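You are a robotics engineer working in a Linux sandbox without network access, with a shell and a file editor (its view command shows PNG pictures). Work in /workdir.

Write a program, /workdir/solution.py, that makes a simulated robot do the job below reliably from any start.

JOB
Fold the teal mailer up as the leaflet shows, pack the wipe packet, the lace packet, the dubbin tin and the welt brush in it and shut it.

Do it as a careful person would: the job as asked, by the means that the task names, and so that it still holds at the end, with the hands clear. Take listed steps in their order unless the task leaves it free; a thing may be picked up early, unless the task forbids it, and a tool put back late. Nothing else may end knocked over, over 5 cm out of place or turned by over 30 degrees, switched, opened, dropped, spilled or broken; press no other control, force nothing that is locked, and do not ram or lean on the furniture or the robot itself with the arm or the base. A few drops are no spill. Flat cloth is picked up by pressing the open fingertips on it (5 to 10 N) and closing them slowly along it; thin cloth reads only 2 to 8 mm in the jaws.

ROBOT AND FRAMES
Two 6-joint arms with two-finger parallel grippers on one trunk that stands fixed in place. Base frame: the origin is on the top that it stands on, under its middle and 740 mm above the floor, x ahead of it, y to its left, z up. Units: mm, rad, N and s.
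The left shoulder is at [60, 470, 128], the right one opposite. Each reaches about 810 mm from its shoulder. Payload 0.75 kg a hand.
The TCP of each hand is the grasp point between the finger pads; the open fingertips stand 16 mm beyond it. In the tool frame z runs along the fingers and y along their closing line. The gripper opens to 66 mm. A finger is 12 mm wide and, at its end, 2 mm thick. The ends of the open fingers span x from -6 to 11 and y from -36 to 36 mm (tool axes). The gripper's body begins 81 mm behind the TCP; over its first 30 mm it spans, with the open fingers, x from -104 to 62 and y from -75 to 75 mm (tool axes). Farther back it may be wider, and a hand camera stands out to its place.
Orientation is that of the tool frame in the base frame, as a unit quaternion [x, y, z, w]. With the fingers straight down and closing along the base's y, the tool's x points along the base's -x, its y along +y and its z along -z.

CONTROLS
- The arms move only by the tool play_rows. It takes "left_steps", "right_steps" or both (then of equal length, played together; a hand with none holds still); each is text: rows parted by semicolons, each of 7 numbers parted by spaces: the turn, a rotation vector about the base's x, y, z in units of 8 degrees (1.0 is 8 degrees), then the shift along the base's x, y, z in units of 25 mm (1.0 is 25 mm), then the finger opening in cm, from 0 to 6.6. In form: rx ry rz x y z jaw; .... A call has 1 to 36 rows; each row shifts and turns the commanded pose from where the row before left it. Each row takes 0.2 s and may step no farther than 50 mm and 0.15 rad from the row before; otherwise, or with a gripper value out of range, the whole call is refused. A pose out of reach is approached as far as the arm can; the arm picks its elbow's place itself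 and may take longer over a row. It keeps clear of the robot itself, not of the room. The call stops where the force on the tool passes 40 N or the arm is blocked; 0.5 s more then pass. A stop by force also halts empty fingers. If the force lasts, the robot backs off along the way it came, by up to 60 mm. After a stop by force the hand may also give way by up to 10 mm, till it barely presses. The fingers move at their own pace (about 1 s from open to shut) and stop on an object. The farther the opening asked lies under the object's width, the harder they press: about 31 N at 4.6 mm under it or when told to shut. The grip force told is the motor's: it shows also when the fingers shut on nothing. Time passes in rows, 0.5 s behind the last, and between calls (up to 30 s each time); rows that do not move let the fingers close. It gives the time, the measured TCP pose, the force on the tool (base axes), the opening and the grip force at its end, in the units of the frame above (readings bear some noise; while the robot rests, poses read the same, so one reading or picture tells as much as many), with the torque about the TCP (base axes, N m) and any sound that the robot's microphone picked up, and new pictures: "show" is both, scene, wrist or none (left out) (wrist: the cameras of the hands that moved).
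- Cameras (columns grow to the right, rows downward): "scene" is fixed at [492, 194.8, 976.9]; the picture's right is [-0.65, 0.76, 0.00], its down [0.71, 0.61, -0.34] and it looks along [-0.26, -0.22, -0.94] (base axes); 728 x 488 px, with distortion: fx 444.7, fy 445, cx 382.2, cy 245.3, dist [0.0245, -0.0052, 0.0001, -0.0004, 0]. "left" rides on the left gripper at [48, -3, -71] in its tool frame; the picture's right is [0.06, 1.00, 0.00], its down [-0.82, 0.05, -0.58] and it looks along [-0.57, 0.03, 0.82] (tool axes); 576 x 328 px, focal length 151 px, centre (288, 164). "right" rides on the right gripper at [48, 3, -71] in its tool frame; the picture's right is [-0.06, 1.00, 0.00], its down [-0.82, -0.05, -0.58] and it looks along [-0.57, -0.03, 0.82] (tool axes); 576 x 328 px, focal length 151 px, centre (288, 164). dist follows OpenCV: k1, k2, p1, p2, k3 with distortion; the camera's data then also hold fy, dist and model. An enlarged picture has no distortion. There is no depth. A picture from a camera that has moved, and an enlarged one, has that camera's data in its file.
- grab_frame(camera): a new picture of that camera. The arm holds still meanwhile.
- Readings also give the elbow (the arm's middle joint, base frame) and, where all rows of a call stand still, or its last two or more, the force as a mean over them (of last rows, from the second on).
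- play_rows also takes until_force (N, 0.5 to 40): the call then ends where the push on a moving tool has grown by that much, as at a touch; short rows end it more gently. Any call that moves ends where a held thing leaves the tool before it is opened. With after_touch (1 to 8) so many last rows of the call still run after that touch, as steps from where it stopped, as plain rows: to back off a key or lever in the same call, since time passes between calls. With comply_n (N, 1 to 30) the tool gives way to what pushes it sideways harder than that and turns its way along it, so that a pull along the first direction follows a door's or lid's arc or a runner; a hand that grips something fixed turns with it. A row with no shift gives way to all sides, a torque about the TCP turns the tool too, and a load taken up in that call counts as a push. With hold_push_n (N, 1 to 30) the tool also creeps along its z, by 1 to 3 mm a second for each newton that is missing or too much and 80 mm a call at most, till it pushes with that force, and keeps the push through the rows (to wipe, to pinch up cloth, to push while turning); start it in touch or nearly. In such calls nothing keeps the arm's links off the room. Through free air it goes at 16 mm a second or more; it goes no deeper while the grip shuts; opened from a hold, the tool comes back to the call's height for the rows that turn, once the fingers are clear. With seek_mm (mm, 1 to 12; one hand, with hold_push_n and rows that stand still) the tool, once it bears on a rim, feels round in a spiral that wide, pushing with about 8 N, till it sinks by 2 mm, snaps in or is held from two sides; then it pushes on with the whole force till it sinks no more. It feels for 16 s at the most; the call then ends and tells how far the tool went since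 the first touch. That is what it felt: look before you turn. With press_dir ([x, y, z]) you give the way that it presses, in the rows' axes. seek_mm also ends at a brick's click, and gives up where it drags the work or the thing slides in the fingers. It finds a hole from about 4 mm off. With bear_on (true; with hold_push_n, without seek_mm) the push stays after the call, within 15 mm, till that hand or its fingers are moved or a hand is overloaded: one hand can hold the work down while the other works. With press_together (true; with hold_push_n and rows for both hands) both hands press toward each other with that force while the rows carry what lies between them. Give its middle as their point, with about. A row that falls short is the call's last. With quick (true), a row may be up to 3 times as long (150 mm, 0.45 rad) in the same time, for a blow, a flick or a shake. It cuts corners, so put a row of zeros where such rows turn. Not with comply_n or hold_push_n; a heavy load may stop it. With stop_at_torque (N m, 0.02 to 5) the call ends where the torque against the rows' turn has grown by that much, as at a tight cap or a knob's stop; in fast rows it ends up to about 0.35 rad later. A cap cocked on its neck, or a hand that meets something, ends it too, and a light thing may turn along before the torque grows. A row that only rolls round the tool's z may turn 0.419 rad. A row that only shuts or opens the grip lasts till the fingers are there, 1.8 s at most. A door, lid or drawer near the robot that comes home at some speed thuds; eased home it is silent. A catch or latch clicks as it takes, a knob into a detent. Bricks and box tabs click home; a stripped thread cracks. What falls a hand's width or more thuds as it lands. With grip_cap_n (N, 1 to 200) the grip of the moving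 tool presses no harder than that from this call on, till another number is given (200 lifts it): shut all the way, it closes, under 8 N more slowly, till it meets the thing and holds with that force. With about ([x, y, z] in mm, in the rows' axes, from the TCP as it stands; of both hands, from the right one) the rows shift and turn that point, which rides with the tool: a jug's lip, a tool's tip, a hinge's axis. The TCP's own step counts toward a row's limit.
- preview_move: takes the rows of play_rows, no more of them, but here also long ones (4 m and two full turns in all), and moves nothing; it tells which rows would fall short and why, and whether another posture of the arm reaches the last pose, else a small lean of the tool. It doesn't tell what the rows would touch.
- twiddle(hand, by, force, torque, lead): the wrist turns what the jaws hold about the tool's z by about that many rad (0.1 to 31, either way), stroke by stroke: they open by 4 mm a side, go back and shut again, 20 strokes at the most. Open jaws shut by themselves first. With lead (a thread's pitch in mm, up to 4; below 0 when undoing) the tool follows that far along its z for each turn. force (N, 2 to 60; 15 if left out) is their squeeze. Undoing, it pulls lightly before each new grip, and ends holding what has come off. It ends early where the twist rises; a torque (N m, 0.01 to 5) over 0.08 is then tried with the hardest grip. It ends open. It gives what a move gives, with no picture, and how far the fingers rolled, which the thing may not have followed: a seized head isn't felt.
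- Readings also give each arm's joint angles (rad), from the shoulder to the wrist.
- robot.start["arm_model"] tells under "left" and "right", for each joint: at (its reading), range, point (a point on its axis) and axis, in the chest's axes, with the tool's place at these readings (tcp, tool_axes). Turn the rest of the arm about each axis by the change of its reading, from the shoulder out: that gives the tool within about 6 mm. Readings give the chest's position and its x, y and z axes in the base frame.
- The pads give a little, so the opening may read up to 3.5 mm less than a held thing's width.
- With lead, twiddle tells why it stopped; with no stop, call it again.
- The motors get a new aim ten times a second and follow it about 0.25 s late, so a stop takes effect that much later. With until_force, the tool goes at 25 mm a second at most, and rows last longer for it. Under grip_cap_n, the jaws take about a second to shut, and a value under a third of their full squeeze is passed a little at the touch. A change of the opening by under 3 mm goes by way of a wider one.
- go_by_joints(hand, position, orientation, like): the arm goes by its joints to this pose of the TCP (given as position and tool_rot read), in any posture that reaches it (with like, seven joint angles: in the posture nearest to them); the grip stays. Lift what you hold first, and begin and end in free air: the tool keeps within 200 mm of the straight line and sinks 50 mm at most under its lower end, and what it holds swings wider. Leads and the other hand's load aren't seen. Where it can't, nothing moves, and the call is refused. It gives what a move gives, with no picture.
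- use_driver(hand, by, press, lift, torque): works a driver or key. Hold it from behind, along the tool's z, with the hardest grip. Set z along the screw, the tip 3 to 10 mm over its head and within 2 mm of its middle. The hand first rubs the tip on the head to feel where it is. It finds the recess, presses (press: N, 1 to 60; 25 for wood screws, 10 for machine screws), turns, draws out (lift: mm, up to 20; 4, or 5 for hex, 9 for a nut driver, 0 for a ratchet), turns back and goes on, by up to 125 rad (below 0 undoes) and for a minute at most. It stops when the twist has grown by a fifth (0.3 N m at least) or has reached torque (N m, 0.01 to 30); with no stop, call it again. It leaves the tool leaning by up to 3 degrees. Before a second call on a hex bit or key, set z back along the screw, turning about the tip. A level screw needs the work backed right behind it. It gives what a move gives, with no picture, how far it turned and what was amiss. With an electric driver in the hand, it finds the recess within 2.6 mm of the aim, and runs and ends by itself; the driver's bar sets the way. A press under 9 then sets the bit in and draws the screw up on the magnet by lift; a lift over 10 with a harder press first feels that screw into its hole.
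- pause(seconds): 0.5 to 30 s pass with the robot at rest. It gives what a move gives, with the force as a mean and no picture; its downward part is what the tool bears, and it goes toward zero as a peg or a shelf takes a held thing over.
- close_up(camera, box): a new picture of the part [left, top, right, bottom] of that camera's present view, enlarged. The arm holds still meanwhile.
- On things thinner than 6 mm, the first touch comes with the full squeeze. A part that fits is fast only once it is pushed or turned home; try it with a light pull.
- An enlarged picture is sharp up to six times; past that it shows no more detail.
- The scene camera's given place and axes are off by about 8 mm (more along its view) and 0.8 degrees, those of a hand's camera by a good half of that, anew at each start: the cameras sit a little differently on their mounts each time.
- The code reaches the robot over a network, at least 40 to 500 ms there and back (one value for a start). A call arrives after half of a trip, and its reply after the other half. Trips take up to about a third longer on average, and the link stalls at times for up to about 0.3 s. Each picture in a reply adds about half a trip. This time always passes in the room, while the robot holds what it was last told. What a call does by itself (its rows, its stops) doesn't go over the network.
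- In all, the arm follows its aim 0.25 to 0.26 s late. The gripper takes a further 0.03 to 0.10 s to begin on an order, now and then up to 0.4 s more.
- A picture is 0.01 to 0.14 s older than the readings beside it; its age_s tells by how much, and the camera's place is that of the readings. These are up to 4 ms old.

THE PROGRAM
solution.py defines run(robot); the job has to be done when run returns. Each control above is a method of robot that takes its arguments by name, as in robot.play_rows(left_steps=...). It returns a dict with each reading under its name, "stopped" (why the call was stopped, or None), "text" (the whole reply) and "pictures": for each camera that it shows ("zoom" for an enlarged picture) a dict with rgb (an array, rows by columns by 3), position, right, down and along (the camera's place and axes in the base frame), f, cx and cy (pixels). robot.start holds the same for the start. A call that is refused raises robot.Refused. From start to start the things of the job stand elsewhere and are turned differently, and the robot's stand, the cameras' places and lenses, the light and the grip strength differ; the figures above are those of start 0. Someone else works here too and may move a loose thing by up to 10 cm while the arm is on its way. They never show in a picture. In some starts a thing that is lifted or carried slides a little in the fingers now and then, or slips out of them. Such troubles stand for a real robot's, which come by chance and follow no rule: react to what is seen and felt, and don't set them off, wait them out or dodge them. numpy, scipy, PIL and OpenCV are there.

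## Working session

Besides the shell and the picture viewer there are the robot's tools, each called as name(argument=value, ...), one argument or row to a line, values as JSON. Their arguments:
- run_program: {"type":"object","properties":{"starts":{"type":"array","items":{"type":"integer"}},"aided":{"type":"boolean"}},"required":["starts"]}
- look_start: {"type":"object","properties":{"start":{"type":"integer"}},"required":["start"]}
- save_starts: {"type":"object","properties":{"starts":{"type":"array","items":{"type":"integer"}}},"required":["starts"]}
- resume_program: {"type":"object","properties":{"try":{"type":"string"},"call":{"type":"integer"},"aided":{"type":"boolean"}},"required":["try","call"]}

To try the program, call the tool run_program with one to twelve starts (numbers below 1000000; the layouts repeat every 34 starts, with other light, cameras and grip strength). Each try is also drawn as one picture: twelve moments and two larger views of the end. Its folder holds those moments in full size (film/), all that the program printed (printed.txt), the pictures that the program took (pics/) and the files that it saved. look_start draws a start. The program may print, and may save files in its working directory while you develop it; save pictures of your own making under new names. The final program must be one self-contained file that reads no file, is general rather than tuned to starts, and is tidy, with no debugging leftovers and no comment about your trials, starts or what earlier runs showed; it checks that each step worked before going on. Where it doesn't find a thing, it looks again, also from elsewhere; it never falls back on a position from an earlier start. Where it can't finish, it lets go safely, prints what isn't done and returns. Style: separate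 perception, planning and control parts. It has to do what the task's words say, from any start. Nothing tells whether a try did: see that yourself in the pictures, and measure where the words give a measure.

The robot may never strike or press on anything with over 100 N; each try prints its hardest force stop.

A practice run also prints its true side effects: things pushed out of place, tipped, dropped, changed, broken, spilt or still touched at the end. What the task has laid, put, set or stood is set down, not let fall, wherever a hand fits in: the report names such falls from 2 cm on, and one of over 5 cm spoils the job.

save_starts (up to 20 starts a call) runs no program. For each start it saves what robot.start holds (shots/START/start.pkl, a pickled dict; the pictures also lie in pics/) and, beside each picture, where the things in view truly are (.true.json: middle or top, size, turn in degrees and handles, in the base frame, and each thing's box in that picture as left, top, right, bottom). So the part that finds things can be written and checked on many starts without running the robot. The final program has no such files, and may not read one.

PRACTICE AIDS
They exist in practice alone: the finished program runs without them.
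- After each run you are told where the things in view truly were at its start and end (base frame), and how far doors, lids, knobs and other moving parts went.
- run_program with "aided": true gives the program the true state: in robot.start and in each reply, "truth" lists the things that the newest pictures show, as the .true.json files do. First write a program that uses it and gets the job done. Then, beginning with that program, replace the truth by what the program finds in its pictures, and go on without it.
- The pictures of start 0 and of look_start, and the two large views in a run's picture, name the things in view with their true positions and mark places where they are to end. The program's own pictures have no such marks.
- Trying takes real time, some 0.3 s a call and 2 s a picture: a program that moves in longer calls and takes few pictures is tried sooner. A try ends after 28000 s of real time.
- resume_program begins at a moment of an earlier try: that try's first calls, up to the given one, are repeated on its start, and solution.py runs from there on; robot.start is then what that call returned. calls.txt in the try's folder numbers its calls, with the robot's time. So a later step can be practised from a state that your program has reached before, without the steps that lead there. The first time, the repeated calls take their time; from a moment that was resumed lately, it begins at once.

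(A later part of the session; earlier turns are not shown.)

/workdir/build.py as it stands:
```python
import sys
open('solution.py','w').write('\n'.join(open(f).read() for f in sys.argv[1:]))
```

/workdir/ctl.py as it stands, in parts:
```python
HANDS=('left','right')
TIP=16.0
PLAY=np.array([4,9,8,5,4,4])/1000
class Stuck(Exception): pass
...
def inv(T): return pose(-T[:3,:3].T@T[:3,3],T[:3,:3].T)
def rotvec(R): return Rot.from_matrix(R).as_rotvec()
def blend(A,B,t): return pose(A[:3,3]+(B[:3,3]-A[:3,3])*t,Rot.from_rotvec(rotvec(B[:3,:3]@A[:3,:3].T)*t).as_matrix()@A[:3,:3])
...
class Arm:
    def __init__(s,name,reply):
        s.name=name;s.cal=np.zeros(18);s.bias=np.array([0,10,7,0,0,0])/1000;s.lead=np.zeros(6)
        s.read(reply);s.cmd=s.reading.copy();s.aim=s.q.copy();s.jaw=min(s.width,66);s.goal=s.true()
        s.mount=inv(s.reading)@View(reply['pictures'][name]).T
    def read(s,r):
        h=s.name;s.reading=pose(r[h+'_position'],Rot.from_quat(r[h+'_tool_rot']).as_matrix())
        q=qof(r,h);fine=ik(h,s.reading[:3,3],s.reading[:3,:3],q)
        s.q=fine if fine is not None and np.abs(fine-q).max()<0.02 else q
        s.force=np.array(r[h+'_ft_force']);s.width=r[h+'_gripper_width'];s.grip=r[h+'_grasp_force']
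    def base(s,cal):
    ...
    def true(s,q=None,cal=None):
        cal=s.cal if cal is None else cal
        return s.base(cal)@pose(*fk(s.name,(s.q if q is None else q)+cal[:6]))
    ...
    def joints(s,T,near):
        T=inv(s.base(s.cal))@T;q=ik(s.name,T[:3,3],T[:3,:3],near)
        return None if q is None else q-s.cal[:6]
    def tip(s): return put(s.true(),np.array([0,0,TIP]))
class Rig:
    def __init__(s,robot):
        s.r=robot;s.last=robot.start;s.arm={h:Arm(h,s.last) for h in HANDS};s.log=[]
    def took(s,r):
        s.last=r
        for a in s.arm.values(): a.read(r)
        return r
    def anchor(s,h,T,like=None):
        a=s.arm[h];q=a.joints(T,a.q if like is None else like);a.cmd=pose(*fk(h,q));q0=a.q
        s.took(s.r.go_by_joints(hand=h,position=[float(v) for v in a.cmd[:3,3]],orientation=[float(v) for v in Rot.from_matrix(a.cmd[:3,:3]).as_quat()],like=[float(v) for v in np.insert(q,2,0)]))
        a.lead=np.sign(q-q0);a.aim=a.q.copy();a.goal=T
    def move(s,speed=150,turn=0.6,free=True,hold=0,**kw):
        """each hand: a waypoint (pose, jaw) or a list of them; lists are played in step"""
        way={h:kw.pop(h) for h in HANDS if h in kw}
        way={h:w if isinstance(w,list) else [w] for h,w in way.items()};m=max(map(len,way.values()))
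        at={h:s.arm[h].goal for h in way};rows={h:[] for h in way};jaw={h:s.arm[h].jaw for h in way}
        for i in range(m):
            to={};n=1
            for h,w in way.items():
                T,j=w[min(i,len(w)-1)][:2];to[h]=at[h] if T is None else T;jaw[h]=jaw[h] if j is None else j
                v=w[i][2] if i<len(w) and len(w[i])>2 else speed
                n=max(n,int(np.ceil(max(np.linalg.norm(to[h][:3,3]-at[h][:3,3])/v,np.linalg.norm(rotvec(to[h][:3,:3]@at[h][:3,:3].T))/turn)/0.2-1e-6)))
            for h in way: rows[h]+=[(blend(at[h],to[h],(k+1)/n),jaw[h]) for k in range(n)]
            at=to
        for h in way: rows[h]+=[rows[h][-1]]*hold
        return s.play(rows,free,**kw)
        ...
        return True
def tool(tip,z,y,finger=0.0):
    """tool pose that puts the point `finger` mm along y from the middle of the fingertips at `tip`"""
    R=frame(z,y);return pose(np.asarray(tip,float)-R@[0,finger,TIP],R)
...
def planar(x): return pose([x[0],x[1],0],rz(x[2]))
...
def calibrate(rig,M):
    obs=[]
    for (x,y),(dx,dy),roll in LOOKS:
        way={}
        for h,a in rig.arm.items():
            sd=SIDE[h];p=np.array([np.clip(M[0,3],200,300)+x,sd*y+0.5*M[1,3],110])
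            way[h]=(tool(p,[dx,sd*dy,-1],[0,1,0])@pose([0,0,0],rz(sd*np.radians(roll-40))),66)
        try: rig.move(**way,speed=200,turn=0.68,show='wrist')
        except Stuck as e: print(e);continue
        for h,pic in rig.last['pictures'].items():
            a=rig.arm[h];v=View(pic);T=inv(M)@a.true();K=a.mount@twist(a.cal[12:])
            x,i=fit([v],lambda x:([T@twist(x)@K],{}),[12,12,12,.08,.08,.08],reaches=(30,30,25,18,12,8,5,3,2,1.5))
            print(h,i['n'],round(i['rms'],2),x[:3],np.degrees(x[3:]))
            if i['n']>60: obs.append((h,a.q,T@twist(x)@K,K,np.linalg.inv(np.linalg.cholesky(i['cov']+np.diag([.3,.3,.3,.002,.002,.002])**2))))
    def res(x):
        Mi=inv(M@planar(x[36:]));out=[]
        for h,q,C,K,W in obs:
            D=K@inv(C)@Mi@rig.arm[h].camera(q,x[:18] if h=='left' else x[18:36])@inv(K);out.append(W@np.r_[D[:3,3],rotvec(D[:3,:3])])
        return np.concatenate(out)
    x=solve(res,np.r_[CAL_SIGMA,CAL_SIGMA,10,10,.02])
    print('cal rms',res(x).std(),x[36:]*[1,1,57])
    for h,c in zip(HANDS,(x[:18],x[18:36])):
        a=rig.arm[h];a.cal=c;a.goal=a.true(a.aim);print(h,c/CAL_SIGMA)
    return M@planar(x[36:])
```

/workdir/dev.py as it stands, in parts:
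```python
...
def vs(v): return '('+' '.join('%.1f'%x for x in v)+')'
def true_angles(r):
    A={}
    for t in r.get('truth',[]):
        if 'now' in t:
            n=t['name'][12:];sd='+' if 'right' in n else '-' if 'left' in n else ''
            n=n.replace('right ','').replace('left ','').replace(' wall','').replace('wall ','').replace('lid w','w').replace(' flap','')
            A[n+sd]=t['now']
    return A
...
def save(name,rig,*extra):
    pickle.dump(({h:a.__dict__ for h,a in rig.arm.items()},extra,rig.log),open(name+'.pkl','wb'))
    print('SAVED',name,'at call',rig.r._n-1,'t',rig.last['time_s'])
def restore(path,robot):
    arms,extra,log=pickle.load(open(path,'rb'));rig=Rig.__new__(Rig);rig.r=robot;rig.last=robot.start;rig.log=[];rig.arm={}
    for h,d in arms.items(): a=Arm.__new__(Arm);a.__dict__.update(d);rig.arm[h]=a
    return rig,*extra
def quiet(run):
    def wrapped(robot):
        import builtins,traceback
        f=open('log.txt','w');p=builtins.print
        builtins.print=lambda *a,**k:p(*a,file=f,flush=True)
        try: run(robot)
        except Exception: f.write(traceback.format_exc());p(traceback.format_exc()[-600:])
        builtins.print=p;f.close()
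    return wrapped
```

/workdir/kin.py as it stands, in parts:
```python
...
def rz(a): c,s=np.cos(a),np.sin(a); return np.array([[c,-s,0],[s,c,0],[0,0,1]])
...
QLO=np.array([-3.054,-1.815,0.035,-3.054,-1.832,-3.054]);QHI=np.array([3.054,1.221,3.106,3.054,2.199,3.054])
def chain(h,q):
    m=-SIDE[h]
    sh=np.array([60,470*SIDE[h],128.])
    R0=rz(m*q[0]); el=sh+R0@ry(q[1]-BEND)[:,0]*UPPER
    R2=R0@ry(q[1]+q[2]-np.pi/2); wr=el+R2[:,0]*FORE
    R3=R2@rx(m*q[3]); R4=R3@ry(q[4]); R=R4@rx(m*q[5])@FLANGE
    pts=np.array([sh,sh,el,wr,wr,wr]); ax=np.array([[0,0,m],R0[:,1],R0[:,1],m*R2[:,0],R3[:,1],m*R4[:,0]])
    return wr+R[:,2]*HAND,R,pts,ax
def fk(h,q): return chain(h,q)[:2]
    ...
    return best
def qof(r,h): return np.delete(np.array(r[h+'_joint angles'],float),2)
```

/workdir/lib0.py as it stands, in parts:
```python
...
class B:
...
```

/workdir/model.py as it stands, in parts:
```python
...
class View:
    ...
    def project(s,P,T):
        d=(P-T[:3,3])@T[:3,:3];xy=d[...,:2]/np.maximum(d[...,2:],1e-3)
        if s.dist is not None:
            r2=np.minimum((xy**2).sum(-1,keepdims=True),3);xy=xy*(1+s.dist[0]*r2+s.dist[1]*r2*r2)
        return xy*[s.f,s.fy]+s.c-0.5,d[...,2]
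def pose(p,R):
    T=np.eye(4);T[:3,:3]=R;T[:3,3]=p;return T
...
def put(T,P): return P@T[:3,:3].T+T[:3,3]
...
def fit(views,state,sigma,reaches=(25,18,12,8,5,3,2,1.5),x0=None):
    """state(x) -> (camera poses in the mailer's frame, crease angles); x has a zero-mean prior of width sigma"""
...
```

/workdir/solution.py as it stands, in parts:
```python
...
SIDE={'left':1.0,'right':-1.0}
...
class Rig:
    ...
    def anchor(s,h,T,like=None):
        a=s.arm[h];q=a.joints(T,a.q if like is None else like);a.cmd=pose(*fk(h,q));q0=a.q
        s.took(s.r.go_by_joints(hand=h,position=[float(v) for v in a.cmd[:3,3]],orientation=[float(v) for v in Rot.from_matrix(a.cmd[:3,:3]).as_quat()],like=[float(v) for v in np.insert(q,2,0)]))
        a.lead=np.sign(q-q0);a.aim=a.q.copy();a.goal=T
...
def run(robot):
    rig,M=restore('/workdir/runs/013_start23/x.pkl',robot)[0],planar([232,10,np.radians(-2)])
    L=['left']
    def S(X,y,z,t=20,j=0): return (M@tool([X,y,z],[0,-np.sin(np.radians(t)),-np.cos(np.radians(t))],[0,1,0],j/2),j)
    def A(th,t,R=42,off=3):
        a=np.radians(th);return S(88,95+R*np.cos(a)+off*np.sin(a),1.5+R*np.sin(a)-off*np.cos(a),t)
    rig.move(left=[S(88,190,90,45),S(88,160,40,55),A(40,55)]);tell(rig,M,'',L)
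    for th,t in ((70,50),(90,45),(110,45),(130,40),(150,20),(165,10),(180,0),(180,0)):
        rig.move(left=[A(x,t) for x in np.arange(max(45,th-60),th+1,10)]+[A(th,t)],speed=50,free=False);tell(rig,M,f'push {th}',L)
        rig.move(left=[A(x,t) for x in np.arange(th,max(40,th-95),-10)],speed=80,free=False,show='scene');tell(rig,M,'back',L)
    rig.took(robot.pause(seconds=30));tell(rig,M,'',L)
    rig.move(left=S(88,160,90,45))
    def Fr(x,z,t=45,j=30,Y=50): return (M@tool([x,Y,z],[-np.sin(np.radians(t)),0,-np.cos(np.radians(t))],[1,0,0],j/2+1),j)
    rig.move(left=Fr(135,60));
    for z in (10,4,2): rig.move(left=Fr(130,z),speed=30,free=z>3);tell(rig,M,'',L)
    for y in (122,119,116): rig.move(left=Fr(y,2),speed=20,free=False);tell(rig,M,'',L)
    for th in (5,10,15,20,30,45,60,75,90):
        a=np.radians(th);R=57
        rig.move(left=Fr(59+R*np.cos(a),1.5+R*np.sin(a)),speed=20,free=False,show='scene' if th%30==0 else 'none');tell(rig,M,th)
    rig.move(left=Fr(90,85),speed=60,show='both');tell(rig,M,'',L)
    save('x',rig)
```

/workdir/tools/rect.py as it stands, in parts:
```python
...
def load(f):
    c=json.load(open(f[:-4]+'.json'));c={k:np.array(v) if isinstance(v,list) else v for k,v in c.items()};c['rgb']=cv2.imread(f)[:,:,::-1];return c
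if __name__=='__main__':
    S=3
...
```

```bash
cd /workdir && python3 - <<'EOF'
s=open('ctl.py').read()
a=s.index("    def move(s,speed=150");b=s.index("def tool(tip")
new='''    def move(s,speed=150,turn=0.65,hold=0,**kw):
        """each hand: a Way or a list of them; the lists are played in step"""
        way={h:kw.pop(h) for h in HANDS if h in kw}
        way={h:w if isinstance(w,list) else [w] for h,w in way.items()}
        at={h:(s.arm[h].goal,s.arm[h].push,s.arm[h].jaw,s.arm[h].aim) for h in way};rows={h:[] for h in way}
        for i in range(max(map(len,way.values()))):
            paths={};n=1
            for h,ws in way.items():
                w=ws[min(i,len(ws)-1)];a=s.arm[h];T0,F0,j0,q0=at[h];T=T0 if w.pose is None else w.pose
                paths[h]=path=a.path(T0,q0,T,w.swing);j=j0 if w.jaw is None else w.jaw
                P=[pose(*fk(h,path(t))) for t in np.linspace(0,1,9)]
                far=max(np.linalg.norm(A[:3,3]-B[:3,3]) for A,B in zip(P,P[1:]))*8;wide=max(np.linalg.norm(rotvec(A[:3,:3]@B[:3,:3].T)) for A,B in zip(P,P[1:]))*8
                n=max(n,w.rows,int(np.ceil(max(far/(w.speed or speed),wide/turn)/0.2-1e-6)))
                paths[h]=(path,F0,j0,np.asarray(w.push,float),j,w.rows);at[h]=(T,np.asarray(w.push,float),j,path(1))
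            for h,(path,F0,j0,F,j,slow) in paths.items():
                rows[h]+=[(path(t),F0+(F-F0)*t,j0+(j-j0)*t if slow else j) for t in np.arange(1,n+1)/n]
        for h in way: rows[h]+=[rows[h][-1]]*hold
        return s.play(rows,**kw)
    def play(s,rows,show='none',**kw):
        n=len(next(iter(rows.values())))
        for i in range(0,n,36):
            args={h+'_steps':';'.join(s.arm[h].row(*r) for r in rs[i:i+36]) for h,rs in rows.items()}
            r=s.took(s.r.play_rows(**args,**kw,show=show if i+36>=n else 'none'))
            short=[k+': '+str(r[k]) for k in r if 'out of reach' in k]
            if r['stopped'] or short:
                print('  !!',r['stopped'],short)
                for a in s.arm.values():
                    if a.name in rows or 'force' in str(r['stopped']): a.resync()
                return False
        for h in rows:
            a=s.arm[h];s.log.append((h,0,a.q,a.sent,a.lead,a.bias,a.force,r[h+'_torque']))
        return True
class Way:
    def __init__(s,pose=None,jaw=None,speed=None,push=(0,0,0),swing=False,rows=0):
        s.pose,s.jaw,s.speed,s.push,s.swing,s.rows=pose,jaw,speed,push,swing,rows
'''
s=s[:a]+new+s[b:]
s=s.replace('''    def tip(s): return put(s.true(),np.array([0,0,TIP]))
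''','''    def tip(s): return put(s.true(),np.array([0,0,TIP]))
    def resync(s):
        s.cmd=s.reading.copy();s.aim=s.q.copy();s.sent=s.q.copy();s.loaded=s.q.copy();s.goal=s.true();s.lead=np.zeros(6);s.push=np.zeros(3)
    def reach(s,T,near):
        q=s.joints(T,near)
        if q is None or (q<QLO+0.02).any() or (q>QHI-0.02).any(): raise Stuck(f'the {s.name} hand cannot reach {np.round(T[:3,3])} {q}')
        return q
    def path(s,T0,q0,T,swing):
        """joint angles along the straight line to T or, with swing, straight through the joints"""
        if swing:
            q=s.reach(T,EASY);return lambda t:q0+(q-q0)*t
        qs=[q0]
        for t in np.arange(1,9)/8: qs.append(s.reach(blend(T0,T,t),qs[-1]))
        return lambda t:s.reach(blend(T0,T,t),qs[int(round(t*8))])
    def row(s,q,push,jaw):
        """the row that takes the soft joints to q while the fingertips exert the force push"""
        p,R,pts,ax=chain(s.name,q)
        loaded=q+np.cross(ax,p+R[:,2]*TIP-pts)@push/1000/STIFF
        s.lead=np.clip(s.lead+(loaded-s.loaded)/0.0015,-1,1);s.sent=loaded-s.bias+s.lead*PLAY;C=pose(*fk(s.name,s.sent))
        step=np.r_[np.degrees(rotvec(C[:3,:3]@s.cmd[:3,:3].T))/8,(C[:3,3]-s.cmd[:3,3])/25,jaw/10]
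        s.cmd,s.jaw,s.goal,s.aim,s.loaded,s.push=C,jaw,s.true(q),q,loaded,push
        return ' '.join('%.4f'%v for v in step)
''')
s=s.replace("s.read(reply);s.cmd=s.reading.copy();s.aim=s.q.copy();s.jaw=min(s.width,66);s.goal=s.true()","s.read(reply);s.resync();s.jaw=min(s.width,66)")
s=s.replace("a.lead=np.sign(q-q0);a.aim=a.q.copy();a.goal=T","a.lead=np.sign(q-q0);a.aim=q;a.loaded=q;a.sent=q;a.goal=T")
s=s.replace("PLAY=np.array([4,9,8,5,4,4])/1000","PLAY=np.array([4,10,9,5,4,4])/1000\nSTIFF=np.array([45,230,200,20,80,10.])\nEASY=np.array([.9,.3,1.2,0,1.6,0])")
s=s.replace("way[h]=(tool(p,[dx,sd*dy,-1],[0,1,0])@pose([0,0,0],rz(sd*np.radians(roll-40))),66)","way[h]=Way(tool(p,[dx,sd*dy,-1],[0,1,0])@pose([0,0,0],rz(sd*np.radians(roll-40))),66,swing=True)")
open('ctl.py','w').write(s)
s=open('dev.py').read()
s=s.replace("a.__dict__.update(d);rig.arm[h]=a","a.__dict__.update(d);rig.arm[h]=a;a.__dict__.setdefault('push',np.zeros(3));a.__dict__.setdefault('loaded',a.aim);a.bias=np.array([0,10,7,0,0,0])/1000")
s+='''def locate(rig,M,SC,half=270):
    v0=View(pickle.load(open('/workdir/shots/23/start.pkl','rb'))['pictures']['scene'])
    u,d=v0.project(put(M,np.array([-40,0,20])),SC);r=half*v0.f/d
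    v=View(rig.r.close_up(camera='scene',box=[int(max(0,u[0]-r)),int(max(0,u[1]-r*.8)),int(min(728,u[0]+r)),int(min(488,u[1]+r*.8))])['pictures']['zoom'])
    C=SC@inv(v0.T)@v.T;A=ANG;A.update(true_angles(rig.last))
    x,i=fit([v],lambda x:([inv(M@planar(x))@C],A),[8,8,.05],reaches=(12,8,5,3,2,1.5))
    M=M@planar(x);print('  located',vs(M[:2,3]),'%.1f'%np.degrees(rotvec(M[:3,:3])[2]),i['n'],'%.2f'%i['rms'])
    return M
ANG={}
'''
open('dev.py','w').write(s)
EOF
cat > tools/dry.py <<'EOF'
"""dry run: a kinematic stand-in for the robot, reports reach and clearances"""
import sys,pickle; sys.path.insert(0,'/workdir')
import numpy as np
from scipy.spatial import cKDTree
def box(x,y,z,st=6):
    g=np.stack(np.meshgrid(*[np.linspace(a,b,max(2,int((b-a)/st)+1)) for a,b in (x,y,z)],indexing='ij'),-1)
    m=np.ones(g.shape[:3],bool);m[1:-1,1:-1,1:-1]=False;return g[m]
BODY=np.r_[box((-22,22),(-76,76),(-103,-73)),box((40,60),(-9,9),(-95,-75)),box((-110,-60),(-24,24),(-140,-95)),box((-60,50),(-20,20),(-130,-90)),box((-25,25),(-32,32),(-200,-103))]
def fingers(j):
    P=[]
    for z in np.arange(16,-74,-4.):
        f=min(1,(16-z)/71);o=min(26,1.5+(16-z)*24/61);i=max(0,-z*7/60)
        for s in (1,-1):
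            P+=[(x,s*(j/2+y),z) for x in np.linspace(-4-23*f,7+23*f,5) for y in (i,o)]+[(x,s*(j/2+(i+o)/2),z) for x in (-4-23*f,7+23*f)]
    return np.array(P)
def seg_dist(poly,xy):
    a,b=poly[:,None],np.roll(poly,-1,0)[:,None];d=b-a;t=np.clip(((xy-a)*d).sum(-1)/(d*d).sum(-1),0,1)
    return np.linalg.norm(xy-a-t[...,None]*d,axis=-1).min(0)
def clear(g,P,ang,names):
    F=g['fold'](ang);out={}
    for n in names:
        L=g['put'](g['inv'](F[n]),P);o=g['PANELS'][n]['outline'];d=np.where(g['inside'](o,L[:,:2]),0,seg_dist(o,L[:,:2]))
        out[n]=np.hypot(d,np.maximum(0,np.abs(L[:,2]-1.5)-1.5)).min()
    return out
class Fake:
    def __init__(s,g,arms):
        s.g=g;s._n=1;s.t=0;s.T={h:d['cmd'].copy() for h,d in arms.items()};s.q={h:d['q'] for h,d in arms.items()};s.j={h:d['jaw'] for h,d in arms.items()};s.start=s.reply();s.rig=None;s.trace=[]
    def reply(s):
        from scipy.spatial.transform import Rotation as Rot
        r=dict(time_s=s.t,stopped=None,text='',pictures={})
        for h,T in s.T.items():
            q=s.q[h]+np.array([0,10,7,0,0,0])/1000;p,R=s.g['fk'](h,q)
            r.update({h+'_position':p,h+'_tool_rot':Rot.from_matrix(R).as_quat(),h+'_joint angles':np.insert(q,2,0),h+'_ft_force':[0,0,0],h+'_torque':[0,0,0],h+'_gripper_width':round(s.j[h],1),h+'_grasp_force':0})
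        return r
    def pause(s,seconds): s._n+=1;s.t+=seconds;return s.reply()
    def play_rows(s,show=None,**kw):
        from scipy.spatial.transform import Rotation as Rot
        s._n+=1;rows={h:np.array([r.split() for r in kw[h+'_steps'].split(';')],float) for h in s.T if h+'_steps' in kw}
        for k in range(len(next(iter(rows.values())))):
            for h,R in rows.items():
                r=R[k];assert np.linalg.norm(r[:3])*8<8.59 and np.linalg.norm(r[3:6])<=2,('row too long',r)
                s.T[h][:3,:3]=Rot.from_rotvec(np.radians(r[:3]*8)).as_matrix()@s.T[h][:3,:3];s.T[h][:3,3]+=r[3:6]*25;s.j[h]=r[6]*10
                s.q[h]=s.g['ik'](h,s.T[h][:3,3],s.T[h][:3,:3],s.q[h])
            s.t+=.2;s.trace.append((dict(s.q),dict(s.j)))
        s.t+=.8;return s.reply()
def main(path):
    g={};exec(open('/workdir/solution.py').read(),g)
    fake=Fake(g,pickle.load(open(path,'rb'))[0]);last=[None]
    def tell(rig,M=None,msg='',hands=None,watch=None):
        if not fake.trace: return
        gap=1e3;low={h:1e3 for h in fake.T};mast=1e3;w={};Q={h:[] for h in fake.T}
        for q,j in fake.trace:
            P={};B={}
            for h in q:
                T=rig.arm[h].true(q[h]+np.array([0,10,7,0,0,0])/1000);B[h]=g['put'](T,BODY);Fi=fingers(j[h]);P[h]=np.r_[B[h],g['put'](T,Fi)];Q[h].append(q[h])
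                low[h]=min(low[h],B[h][:,2].min(),g['put'](T,Fi[Fi[:,2]<-30])[:,2].min());mast=min(mast,np.hypot(*P[h][:,:2].T).min())
                if watch:
                    for n,d in clear(g,g['put'](g['inv'](M),P[h]),*watch).items(): w[h[0]+':'+n]=min(w.get(h[0]+':'+n,1e3),d)
            gap=min(gap,cKDTree(P['left']).query(P['right'][::2])[0].min())
        print(f"{msg} t={fake.t:.0f} gap {gap:.0f} low {low['left']:.0f} {low['right']:.0f} mast {mast:.0f}",*[f"{h[0]} q4<{np.max(Q[h],0)[4]:.1f} q3,5={Q[h][-1][3]:.1f},{Q[h][-1][5]:.1f}" for h in Q],{k:round(v) for k,v in w.items() if v<15} or '')
        fake.trace=[]
    g['tell']=tell;g['locate']=lambda rig,M,*a,**k:M;g['save']=lambda *a:None;g['DRY']=True
    g['run'].inner(fake)
if __name__=='__main__': main(sys.argv[1])
EOF
sed -i 's/    return wrapped/    wrapped.inner=run;return wrapped/; s/def tell(rig,M=None,msg=.., *hands=HANDS):/def tell(rig,M=None,msg="",hands=HANDS,watch=None):/' dev.py
cat > steps.py <<'EOF'
HAND_AT={1:'left',-1:'right'}
def sind(a): return np.sin(np.radians(a))
def cosd(a): return np.cos(np.radians(a))
class Job:
    def __init__(s,rig,M): s.rig=rig;s.M=M
    def at(s,side,tip,z,y,jaw=0,finger=0,push=(0,0,0),**kw):
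        """a Way in the mailer's frame, written for the left hand and mirrored for the right; finger +-1 puts that fingertip at tip"""
        m=np.diag([1.,side,1,1]);T=s.M@m@tool(tip,z,y,finger*(jaw/2+1))@m
        return Way(T,jaw,push=s.M[:3,:3]@m[:3,:3]@np.asarray(push,float),**kw)
    def go(s,side,ways,**kw): return s.rig.move(**{HAND_AT[side]:ways},**kw)
    def up(s,side,dz=60,**kw):
        T=s.rig.arm[HAND_AT[side]].goal.copy();T[2,3]+=dz;return Way(T,**kw)
    def pin(s,side,X,Y,lean=(0,-.55),force=12):
        z=[*lean,-1];W=lambda h,**k:s.at(side,(X,Y,h),z,[0,1,0],**k)
        s.go(side,[W(80,swing=True),W(12),W(3.5,speed=25),W(3.5,push=(0,0,-force),rows=3)],hold=1)
    def lift(s,side,hinge,out,along,R,angle,yaw=0,force=6,tilt=45,roll=1):
        """drive a flat panel up by its free edge"""
        out=np.array([*out,0.]);d=rz(np.radians(yaw))@out;z=-d*sind(tilt)-[0,0,cosd(tilt)];up=np.array([0,0,1.])
        def W(a,r,dz=0,f=0,**k):
            e=out*cosd(a)+up*sind(a);return s.at(side,np.r_[hinge,1.8+dz]+e*r,z,d*roll,30,roll,push=-e*f,**k)
        s.go(side,[W(0,R+12,80,swing=True),W(0,R+12,10),W(0,R+10,0,speed=20),W(0,R+1.7,speed=20),W(0,R+1.7,f=force,rows=2)]);tell(s.rig,s.M,'edge')
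        for b in (15,45,angle):
            s.go(side,[W(a,R+1.7-2*min(a,60)/60,f=force) for a in np.arange({15:5,45:20}.get(b,55),b+1,5 if b<50 else 10)],speed=30);tell(s.rig,s.M,f'arc {b}')
        s.go(side,[W(angle,R+8,speed=30),W(angle,R+25)]);tell(s.rig,s.M,'off')
    def shove(s,side,hinge,out,a0,a1,R=46,lean=(0,0),y=None,tilt=50,force=0):
        """push a raised panel over with the shut fingers"""
        out=np.array([*out,0.]);up=np.array([0,0,1.])
        def W(a,r=R,f=0,**k):
            e=out*cosd(a)+up*sind(a);n=out*sind(a)-up*cosd(a);t=np.interp(a,[60,100,160],[tilt,40,5])
            return s.at(side,np.r_[hinge,1.5]+e*r+n*3,-out*sind(t)-up*cosd(t)+np.r_[lean,0]*cosd(t),out if y is None else y,push=-n*f,**k)
        s.go(side,[W(a0,R+45,swing=True),W(a0-8,R+25),W(a0-8,speed=60)]);tell(s.rig,s.M,'behind')
        s.go(side,[W(a) for a in np.linspace(a0,a1,12)]+[W(a1,f=force,rows=2)],speed=60,hold=1);tell(s.rig,s.M,'over')
        s.go(side,[W(a) for a in np.linspace(a1,70,6)]+[W(70,R+45)],speed=80);tell(s.rig,s.M,'back')
EOF
cat > e.py <<'EOF'
@quiet
def run(robot):
    rig,M,SC=restore('/workdir/runs/008_start23/cal.pkl',robot);J=Job(rig,M)
    J.pin(-1,-15,50);tell(rig,J.M,'pin');J.M=locate(rig,J.M,SC)
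    J.lift(1,(59,60),(1,0),0,60.7,85,yaw=25);J.M=locate(rig,J.M,SC)
    J.shove(1,(59,65),(1,0),45,165,lean=(0,-.6),force=2);J.M=locate(rig,J.M,SC)
    save('front',rig,J.M,SC)
    J.go(1,J.up(1,40))
    J.lift(1,(-88,95),(0,1),0,54.4,85);J.shove(1,(-88,95),(0,1),45,175,R=42,force=6);J.M=locate(rig,J.M,SC)
    save('x',rig,J.M,SC)
EOF
cat > mk <<'EOF'
#!/bin/sh
cd /workdir && python3 build.py kin.py model.py ctl.py steps.py dev.py e.py && [ -n "$1" ] && python3 tools/dry.py $1
EOF
cat > lg <<'EOF'
#!/bin/sh
cd /workdir; d=$(ls -d runs/* | tail -1); echo $d; cat $d/log.txt
EOF
chmod +x mk lg; ./mk runs/008_start23/cal.pkl
```

```text
pin t=5 gap 252 low 211 14 mast 167 l q4<1.4 q3,5=-0.1,0.7 r q4<1.3 q3,5=0.5,0.7 
edge t=10 gap 107 low 14 14 mast 169 l q4<1.8 q3,5=0.6,-0.6 r q4<0.4 q3,5=0.5,0.7 
arc 15 t=11 gap 109 low 28 14 mast 169 l q4<1.6 q3,5=0.6,-0.6 r q4<0.4 q3,5=0.5,0.7 
arc 45 t=13 gap 106 low 41 14 mast 169 l q4<1.7 q3,5=0.6,-0.6 r q4<0.4 q3,5=0.5,0.7 
arc 85 t=16 gap 101 low 62 14 mast 169 l q4<1.6 q3,5=0.6,-0.6 r q4<0.4 q3,5=0.5,0.7 
off t=17 gap 96 low 89 14 mast 169 l q4<1.6 q3,5=0.7,-0.5 r q4<0.4 q3,5=0.5,0.7 
behind t=20 gap 113 low 25 14 mast 169 l q4<1.8 q3,5=0.7,-1.3 r q4<0.4 q3,5=0.5,0.7 
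over t=24 gap 86 low 30 14 mast 169 l q4<1.6 q3,5=0.7,-1.3 r q4<0.4 q3,5=0.5,0.7 
back t=27 gap 95 low 41 14 mast 169 l q4<1.7 q3,5=0.7,-1.3 r q4<0.4 q3,5=0.5,0.7 
edge t=34 gap 88 low 18 14 mast 169 l q4<1.8 q3,5=2.1,-1.0 r q4<0.4 q3,5=0.5,0.7 
arc 15 t=35 gap 168 low 33 14 mast 169 l q4<0.4 q3,5=1.9,-0.8 r q4<0.4 q3,5=0.5,0.7 
arc 45 t=37 gap 154 low 47 14 mast 169 l q4<0.4 q3,5=1.6,-0.5 r q4<0.4 q3,5=0.5,0.7 
arc 85 t=40 gap 127 low 65 14 mast 159 l q4<0.3 q3,5=1.4,-0.2 r q4<0.4 q3,5=0.5,0.7 
off t=41 gap 119 low 83 14 mast 159 l q4<0.3 q3,5=1.0,0.2 r q4<0.4 q3,5=0.5,0.7 
behind t=44 gap 156 low 23 14 mast 169 l q4<0.5 q3,5=2.2,-1.1 r q4<0.4 q3,5=0.5,0.7 
over t=47 gap 31 low 32 14 mast 101 l q4<0.9 q3,5=-0.0,1.3 r q4<0.4 q3,5=0.5,0.7 
back t=51 gap 33 low 45 14 mast 101 l q4<0.9 q3,5=1.4,-0.2 r q4<0.4 q3,5=0.5,0.7 
```

resume_program(
  try="008_start23",
  call=9,
  aided=true,
)

```text
start 23: the program ran to its end; ended at 94 s after 22 calls; force stops 0; side effects: kit mailer is still touched; picture: runs/015_start23/film.png
truly, at the start (base frame, mm): teal mailer middle [228.0, 7.0, 2.0], turned 88.0 degrees; wipe packet middle [173.0, 325.0, 9.0], turned 32.0 degrees; teal mailer inside top [224.0, 7.0, 3.0], turned 88.0 degrees; lace packet middle [69.0, 249.0, 9.0], turned -11.0 degrees; dubbin tin middle [171.0, -372.0, 9.0], turned -29.0 degrees; welt brush middle [247.0, -301.0, 10.0], turned 85.0 degrees; teal mailer left front ear middle [313.0, -117.0, 2.0], turned to -0.0 degrees (shut 90.0, open 0.0); teal mailer right front ear middle [320.0, 125.0, 2.0], turned to -0.0 degrees (shut 90.0, open 0.0); teal mailer left inner wall middle [222.0, -190.0, 2.0], turned to 0.0 degrees (shut 90.0, open 0.0); teal mailer front wall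 middle [317.0, 4.0, 2.0], turned to 0.0 degrees (shut 90.0, open 0.0); teal mailer left wall top middle [223.0, -156.0, 2.0], turned to 0.0 degrees (shut 90.0, open 0.0); teal mailer left outer wall middle [224.0, -122.0, 2.0], turned to -0.0 degrees (shut 90.0, open 0.0); teal mailer right outer wall middle [232.0, 135.0, 2.0], turned to -0.0 degrees (shut 90.0, open 0.0); teal mailer right wall top middle [233.0, 169.0, 2.0], turned to 0.0 degrees (shut 90.0, open 0.0); teal mailer right inner wall middle [234.0, 203.0, 2.0], turned to 0.0 degrees (shut 90.0, open 0.0); teal mailer right back ear middle [143.0, 130.0, 2.0], turned to 0.0 degrees (shut 90.0, open 0.0)
truly, at the end (base frame, mm): teal mailer middle [219.0, 9.0, 2.0], turned 93.0 degrees; wipe packet middle [173.0, 325.0, 9.0], turned 32.0 degrees; teal mailer inside top [215.0, 8.0, 3.0], turned 93.0 degrees; lace packet middle [69.0, 249.0, 9.0], turned -11.0 degrees; dubbin tin middle [171.0, -372.0, 9.0], turned -29.0 degrees; welt brush middle [247.0, -301.0, 10.0], turned 85.0 degrees; teal mailer left outer wall middle [227.0, -120.0, 2.0], turned to 0.1 degrees (shut 90.0, open 0.0); teal mailer back wall middle [130.0, 3.0, 2.0], turned to 0.0 degrees (shut 90.0, open 0.0); teal mailer left back ear middle [138.0, -118.0, 2.0], turned to 0.2 degrees (shut 90.0, open 0.0); teal mailer right back ear middle [124.0, 124.0, 2.0], turned to 0.0 degrees (shut 90.0, open 0.0); teal mailer left wall top middle [229.0, -154.0, 2.0], turned to -0.0 degrees (shut 90.0, open 0.0); teal mailer front wall middle [308.0, 14.0, 2.0], turned to 0.0 degrees (shut 90.0, open 0.0); teal mailer left front ear middle [314.0, -107.0, 2.0], turned to 0.1 degrees (shut 90.0, open 0.0); teal mailer right outer wall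 middle [212.0, 137.0, 2.0], turned to 0.4 degrees (shut 90.0, open 0.0); teal mailer right wall top middle [210.0, 171.0, 2.0], turned to -0.0 degrees (shut 90.0, open 0.0); teal mailer right lid wing middle [35.0, 108.0, 2.0], turned to 0.0 degrees (shut 90.0, open 0.0)
truly, parts that move: teal mailer left front ear turns from 90 (shut) to 0 (open) degrees: -0 at the start, -0 to 0.1 on the way, 0.1 at the end; teal mailer right front ear turns from 90 (shut) to 0 (open) degrees: -0 at the start, -0 to -0 on the way, -0 at the end; teal mailer left inner wall turns from 90 (shut) to 0 (open) degrees: 0 at the start, 0 to 0 on the way, -0 at the end; teal mailer front wall turns from 90 (shut) to 0 (open) degrees: 0 at the start, 0 to 0.1 on the way, 0 at the end; teal mailer left wall top turns from 90 (shut) to 0 (open) degrees: 0 at the start, 0 to 0 on the way, -0 at the end; teal mailer left outer wall turns from 90 (shut) to 0 (open) degrees: -0 at the start, -0 to 0.2 on the way, 0.1 at the end; teal mailer right outer wall turns from 90 (shut) to 0 (open) degrees: -0 at the start, -0 to 0.4 on the way, 0.4 at the end; teal mailer right wall top turns from 90 (shut) to 0 (open) degrees: 0 at the start, 0 to 0 on the way, -0 at the end
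```

```bash
cd /workdir && ./lg
```

```text
runs/015_start23
pin #1 l(44.1 297.2 171.0) e(1.3 1.2 1.0) F(0.9 -0.4 -0.5) w66.0 r(-16.5 -50.6 2.9) e(-1.4 -0.5 -0.5) F(1.7 4.5 19.0) w0.0 | (228.0 6.0 2.0) 88.0 0 
  located (227.4 5.4) -1.8 383 0.14
edge #3 l(101.4 50.3 12.0) e(-9.4 -5.1 -1.3) F(3.6 2.8 1.6) w30.8 r(-19.8 -50.0 3.0) e(-5.0 -0.1 -0.4) F(-0.7 -0.1 22.2) w0.0 | (220.0 9.0 2.0) 93.0 0 
arc 15 #4 l(79.9 42.6 17.5) e(-28.0 -13.5 -11.9) F(5.8 -5.4 -2.3) w30.0 r(-20.0 -50.0 3.0) e(-5.2 -0.1 -0.4) F(-1.7 0.1 23.7) w0.0 | (219.0 9.0 2.0) 93.0 0 
arc 45 #5 l(73.6 50.5 40.3) e(-17.8 -5.6 -15.9) F(5.3 -4.9 -0.5) w30.0 r(-20.0 -50.0 3.0) e(-5.2 -0.1 -0.4) F(-0.9 0.7 21.8) w0.0 | (219.0 9.0 2.0) 93.0 0 
arc 85 #6 l(53.0 62.3 54.4) e(-1.0 6.3 -18.6) F(4.3 -4.0 -1.3) w30.0 r(-20.0 -50.1 3.0) e(-5.2 -0.2 -0.4) F(-0.1 1.7 21.9) w0.0 | (219.0 9.0 2.0) 93.0 0 
off #7 l(57.1 55.7 92.2) e(1.0 0.3 -6.4) F(-0.8 -0.0 -2.4) w30.0 r(-20.0 -50.1 3.0) e(-5.2 -0.2 -0.4) F(-1.1 2.1 23.1) w0.0 | (219.0 9.0 2.0) 93.0 0 
  located (218.8 7.7) 3.1 355 0.15
behind #9 l(96.8 66.2 17.9) e(-0.6 1.1 -8.9) F(4.4 -3.3 -2.7) w0.0 r(-15.8 -51.0 3.0) e(-5.2 0.2 -0.4) F(-0.5 1.4 23.0) w0.0 | (219.0 9.0 2.0) 93.0 0 
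over #10 l(10.8 68.7 9.6) e(-4.4 3.4 -6.5) F(0.2 -1.6 0.0) w0.0 r(-15.7 -51.0 3.0) e(-5.1 0.2 -0.4) F(-1.0 1.1 22.6) w0.0 | (219.0 9.0 2.0) 93.0 0 
back #11 l(94.0 65.7 79.8) e(1.2 0.6 -6.2) F(-0.8 -0.4 -3.1) w0.0 r(-15.7 -51.0 3.0) e(-5.1 0.2 -0.4) F(-0.7 1.8 22.4) w0.0 | (219.0 9.0 2.0) 93.0 0 
  located (218.8 7.6) 3.1 364 0.16
SAVED front at call 12 t 63.8
edge #14 l(-87.4 131.2 21.5) e(0.6 -8.3 8.1) F(0.5 0.5 -2.9) w29.8 r(-15.7 -50.9 3.0) e(-5.1 0.2 -0.4) F(-0.8 1.3 23.8) w0.0 | (219.0 9.0 2.0) 93.0 0 
arc 15 #15 l(-88.5 132.1 32.3) e(-0.4 -5.1 4.5) F(1.2 -0.2 -1.8) w29.8 r(-15.7 -50.9 3.0) e(-5.1 0.2 -0.4) F(-0.7 0.4 23.0) w0.0 | (219.0 9.0 2.0) 93.0 0 
arc 45 #16 l(-89.2 121.8 52.4) e(-1.2 -0.5 0.7) F(-0.2 -0.2 -1.2) w29.8 r(-15.7 -50.9 3.0) e(-5.1 0.2 -0.4) F(0.6 1.5 22.3) w0.0 | (219.0 9.0 2.0) 93.0 0 
arc 85 #17 l(-88.3 92.7 59.4) e(-0.3 4.1 -7.3) F(0.8 3.1 0.3) w29.8 r(-15.7 -50.9 3.0) e(-5.1 0.2 -0.4) F(-1.1 1.5 22.7) w0.0 | (219.0 9.0 2.0) 93.0 0 
off #18 l(-88.4 90.8 91.9) e(-0.4 0.2 -0.2) F(-0.4 -0.6 -2.3) w29.8 r(-15.7 -50.9 3.0) e(-5.1 0.2 -0.4) F(-1.0 -0.0 22.5) w0.0 | (219.0 9.0 2.0) 93.0 0 
behind #19 l(-87.3 130.3 25.6) e(0.7 -0.1 1.2) F(-0.8 2.3 1.1) w0.0 r(-15.7 -50.9 3.0) e(-5.1 0.2 -0.4) F(-1.5 1.6 22.3) w0.0 | (219.0 9.0 2.0) 93.0 0 
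over #20 l(-90.1 56.2 2.7) e(-2.1 2.6 -5.5) F(0.1 -0.1 9.7) w0.0 r(-15.7 -51.0 3.0) e(-5.1 0.1 -0.4) F(-2.0 -0.4 22.5) w0.0 | (219.0 9.0 2.0) 93.0 0 
back #21 l(-86.3 126.1 84.5) e(1.6 -1.4 2.2) F(-0.8 -0.4 -0.5) w0.0 r(-15.7 -51.0 3.0) e(-5.1 0.1 -0.4) F(-1.0 0.1 22.6) w0.0 | (219.0 9.0 2.0) 93.0 0 
  located (218.9 7.6) 3.1 371 0.16
SAVED x at call 22 t 92.6
```

```bash
cd /workdir
cat > e.py <<'EOF'
@quiet
def run(robot):
    global PLAY
    PLAY=PLAY*0
    rig=Rig(robot);rng=np.random.default_rng(1);out=[]
    for h in HANDS:
        rig.arm[h].bias*=0;rig.anchor(h,tool([280,SIDE[h]*200,170],[0,0,-1],[0,1,0]))
    J=Job(rig,np.eye(4))
    P=[((250,160,90),(0,0,-1),(0,1,0)),((340,110,70),(0,0,-1),(1,0,0)),((350,110,70),(-.65,-.3,-.7),(1,0,0)),((300,130,80),(.6,-.2,-.7),(1,0,0)),((130,170,70),(0,-.7,-.7),(0,1,0)),
       ((130,170,90),(0,.3,-.9),(0,1,0)),((160,160,150),(0,-1,-.2),(1,0,0)),((230,150,200),(-.6,-.5,-.6),(0,1,0)),((380,440,60),(0,0,-1),(1,1,0)),((150,260,60),(0,0,-1),(-1,2,0)),((220,170,80),(0,.6,-.8),(0,1,0)),((300,120,60),(0,-.7,-.7),(-1,1,0))]
    for p,z,y in P:
        rig.move(left=J.at(1,p,z,y,swing=True),right=J.at(-1,p,z,y,swing=True),speed=230)
        q0={h:a.aim.copy() for h,a in rig.arm.items()}
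        for sg in (1,-1):
            s6=sg*np.array([1,1,-1,1,1,1])
            rig.play({h:[(q0[h]-s6*d,np.zeros(3),0) for d in (.015,.03,.03,.02,.01,0)] for h in HANDS})
            for h,a in rig.arm.items(): out.append((h,s6,a.q,a.sent,a.force))
    pickle.dump(out,open('id.pkl','wb'))
EOF
./mk runs/008_start23/cal.pkl 2>&1 | tail -3
```

```text
  File "<string>", line 232, in __init__
  File "<string>", line 191, in __init__
KeyError: 'left'
```

run_program(
  starts=[2,5],
)

```text
start 2: the program ran to its end; ended at 85 s after 38 calls; force stops 0; side effects: none; picture: runs/016_start2/film.png
truly, at the start (base frame, mm): teal mailer middle [213.0, 105.0, 2.0], turned 89.0 degrees; wipe packet middle [5.0, 303.0, 9.0], turned -147.0 degrees; teal mailer inside top [209.0, 105.0, 3.0], turned 89.0 degrees; lace packet middle [230.0, 488.0, 9.0], turned 103.0 degrees; dubbin tin middle [295.0, -185.0, 9.0], turned 44.0 degrees; welt brush middle [23.0, -152.0, 10.0], turned -140.0 degrees; teal mailer right inner wall middle [217.0, 301.0, 2.0], turned to 0.0 degrees (shut 90.0, open 0.0); teal mailer right wall top middle [216.0, 268.0, 2.0], turned to 0.0 degrees (shut 90.0, open 0.0); teal mailer right front ear middle [303.0, 225.0, 2.0], turned to -0.0 degrees (shut 90.0, open 0.0); teal mailer right outer wall middle [215.0, 234.0, 2.0], turned to -0.0 degrees (shut 90.0, open 0.0); teal mailer right back ear middle [127.0, 228.0, 2.0], turned to 0.0 degrees (shut 90.0, open 0.0); teal mailer front wall middle [302.0, 104.0, 2.0], turned to 0.0 degrees (shut 90.0, open 0.0); teal mailer right lid wing middle [37.0, 218.0, 2.0], turned to 0.0 degrees (shut 90.0, open 0.0)
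truly, at the end (base frame, mm): teal mailer middle [213.0, 105.0, 2.0], turned 89.0 degrees; wipe packet middle [5.0, 303.0, 9.0], turned -147.0 degrees; teal mailer inside top [209.0, 105.0, 3.0], turned 89.0 degrees; lace packet middle [230.0, 488.0, 9.0], turned 103.0 degrees; welt brush middle [23.0, -152.0, 10.0], turned -140.0 degrees; teal mailer front wall middle [302.0, 104.0, 2.0], turned to 0.0 degrees (shut 90.0, open 0.0); teal mailer right front ear middle [303.0, 225.0, 2.0], turned to -0.0 degrees (shut 90.0, open 0.0); teal mailer left inner wall middle [209.0, -91.0, 2.0], turned to 0.0 degrees (shut 90.0, open 0.0); teal mailer left front ear middle [299.0, -18.0, 2.0], turned to -0.0 degrees (shut 90.0, open 0.0); teal mailer left wall top middle [210.0, -58.0, 2.0], turned to 0.0 degrees (shut 90.0, open 0.0); teal mailer right outer wall middle [215.0, 234.0, 2.0], turned to -0.0 degrees (shut 90.0, open 0.0); teal mailer left outer wall middle [210.0, -24.0, 2.0], turned to -0.0 degrees (shut 90.0, open 0.0); teal mailer right wall top middle [216.0, 268.0, 2.0], turned to 0.0 degrees (shut 90.0, open 0.0); teal mailer back wall middle [123.0, 107.0, 2.0], turned to -0.0 degrees (shut 90.0, open 0.0); teal mailer right inner wall middle [217.0, 301.0, 2.0], turned to 0.0 degrees (shut 90.0, open 0.0); teal mailer right back ear middle [127.0, 228.0, 2.0], turned to 0.0 degrees (shut 90.0, open 0.0)
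truly, parts that move: teal mailer right inner wall turns from 90 (shut) to 0 (open) degrees: 0 at the start, 0 to 0 on the way, 0 at the end; teal mailer right wall top turns from 90 (shut) to 0 (open) degrees: 0 at the start, 0 to 0 on the way, 0 at the end; teal mailer right front ear turns from 90 (shut) to 0 (open) degrees: -0 at the start, -0 to -0 on the way, -0 at the end; teal mailer right outer wall turns from 90 (shut) to 0 (open) degrees: -0 at the start, -0 to -0 on the way, -0 at the end; teal mailer right back ear turns from 90 (shut) to 0 (open) degrees: 0 at the start, 0 to 0 on the way, 0 at the end; teal mailer front wall turns from 90 (shut) to 0 (open) degrees: 0 at the start, 0 to 0 on the way, 0 at the end; teal mailer right lid wing turns from 90 (shut) to 0 (open) degrees: 0 at the start, 0 to 0 on the way, 0 at the end; teal mailer back wall turns from 90 (shut) to 0 (open) degrees: -0 at the start, -0 to -0 on the way, -0 at the end

start 5: the program ran to its end; ended at 86 s after 38 calls; force stops 0; side effects: none; picture: runs/016_start5/film.png
truly, at the start (base frame, mm): teal mailer middle [345.0, 65.0, 2.0], turned 100.0 degrees; wipe packet middle [84.0, 317.0, 9.0], turned 178.0 degrees; teal mailer inside top [341.0, 64.0, 3.0], turned 100.0 degrees; lace packet middle [383.0, 352.0, 9.0], turned -73.0 degrees; dubbin tin middle [230.0, -284.0, 9.0], turned 53.0 degrees; welt brush middle [54.0, -146.0, 10.0], turned 136.0 degrees; teal mailer left outer wall middle [367.0, -63.0, 2.0], turned to -0.0 degrees (shut 90.0, open 0.0); teal mailer left wall top middle [373.0, -96.0, 2.0], turned to 0.0 degrees (shut 90.0, open 0.0); teal mailer left back ear middle [279.0, -70.0, 2.0], turned to 0.0 degrees (shut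 90.0, open 0.0); teal mailer left front ear middle [452.0, -40.0, 2.0], turned to -0.0 degrees (shut 90.0, open 0.0); teal mailer left inner wall middle [379.0, -129.0, 2.0], turned to 0.0 degrees (shut 90.0, open 0.0); teal mailer back wall middle [256.0, 49.0, 2.0], turned to -0.0 degrees (shut 90.0, open 0.0); teal mailer front wall middle [432.0, 80.0, 2.0], turned to 0.0 degrees (shut 90.0, open 0.0); teal mailer left lid wing middle [188.0, -74.0, 2.0], turned to 0.0 degrees (shut 90.0, open 0.0); teal mailer lid middle [170.0, 34.0, 2.0], turned to -0.0 degrees (shut 90.0, open 0.0); teal mailer right outer wall middle [322.0, 192.0, 2.0], turned to -0.0 degrees (shut 90.0, open 0.0)
truly, at the end (base frame, mm): teal mailer middle [345.0, 65.0, 2.0], turned 100.0 degrees; wipe packet middle [84.0, 317.0, 9.0], turned 178.0 degrees; teal mailer inside top [341.0, 64.0, 3.0], turned 100.0 degrees; lace packet middle [383.0, 352.0, 9.0], turned -73.0 degrees; dubbin tin middle [230.0, -284.0, 9.0], turned 53.0 degrees; welt brush middle [54.0, -146.0, 10.0], turned 136.0 degrees; teal mailer right outer wall middle [322.0, 192.0, 2.0], turned to -0.0 degrees (shut 90.0, open 0.0); teal mailer left back ear middle [279.0, -70.0, 2.0], turned to 0.0 degrees (shut 90.0, open 0.0); teal mailer right back ear middle [237.0, 169.0, 2.0], turned to 0.0 degrees (shut 90.0, open 0.0); teal mailer left inner wall middle [379.0, -129.0, 2.0], turned to 0.0 degrees (shut 90.0, open 0.0); teal mailer left wall top middle [373.0, -96.0, 2.0], turned to 0.0 degrees (shut 90.0, open 0.0); teal mailer right wall top middle [316.0, 225.0, 2.0], turned to 0.0 degrees (shut 90.0, open 0.0); teal mailer left outer wall middle [367.0, -63.0, 2.0], turned to -0.0 degrees (shut 90.0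, open 0.0); teal mailer back wall middle [256.0, 49.0, 2.0], turned to -0.0 degrees (shut 90.0, open 0.0); teal mailer right inner wall middle [311.0, 258.0, 2.0], turned to 0.0 degrees (shut 90.0, open 0.0); teal mailer left lid wing middle [188.0, -74.0, 2.0], turned to 0.0 degrees (shut 90.0, open 0.0)
truly, parts that move: teal mailer left outer wall turns from 90 (shut) to 0 (open) degrees: -0 at the start, -0 to -0 on the way, -0 at the end; teal mailer left wall top turns from 90 (shut) to 0 (open) degrees: 0 at the start, 0 to 0 on the way, 0 at the end; teal mailer left back ear turns from 90 (shut) to 0 (open) degrees: 0 at the start, 0 to 0 on the way, 0 at the end; teal mailer left front ear turns from 90 (shut) to 0 (open) degrees: -0 at the start, -0 to -0 on the way, -0 at the end; teal mailer left inner wall turns from 90 (shut) to 0 (open) degrees: 0 at the start, 0 to 0 on the way, 0 at the end; teal mailer back wall turns from 90 (shut) to 0 (open) degrees: -0 at the start, -0 to -0 on the way, -0 at the end; teal mailer front wall turns from 90 (shut) to 0 (open) degrees: 0 at the start, 0 to 0 on the way, 0 at the end; teal mailer left lid wing turns from 90 (shut) to 0 (open) degrees: 0 at the start, 0 to 0 on the way, 0 at the end
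```

```bash
cd /workdir && ./lg; ls runs | tail -3
```

```text
runs/016_start5
015_start23
016_start2
016_start5
```

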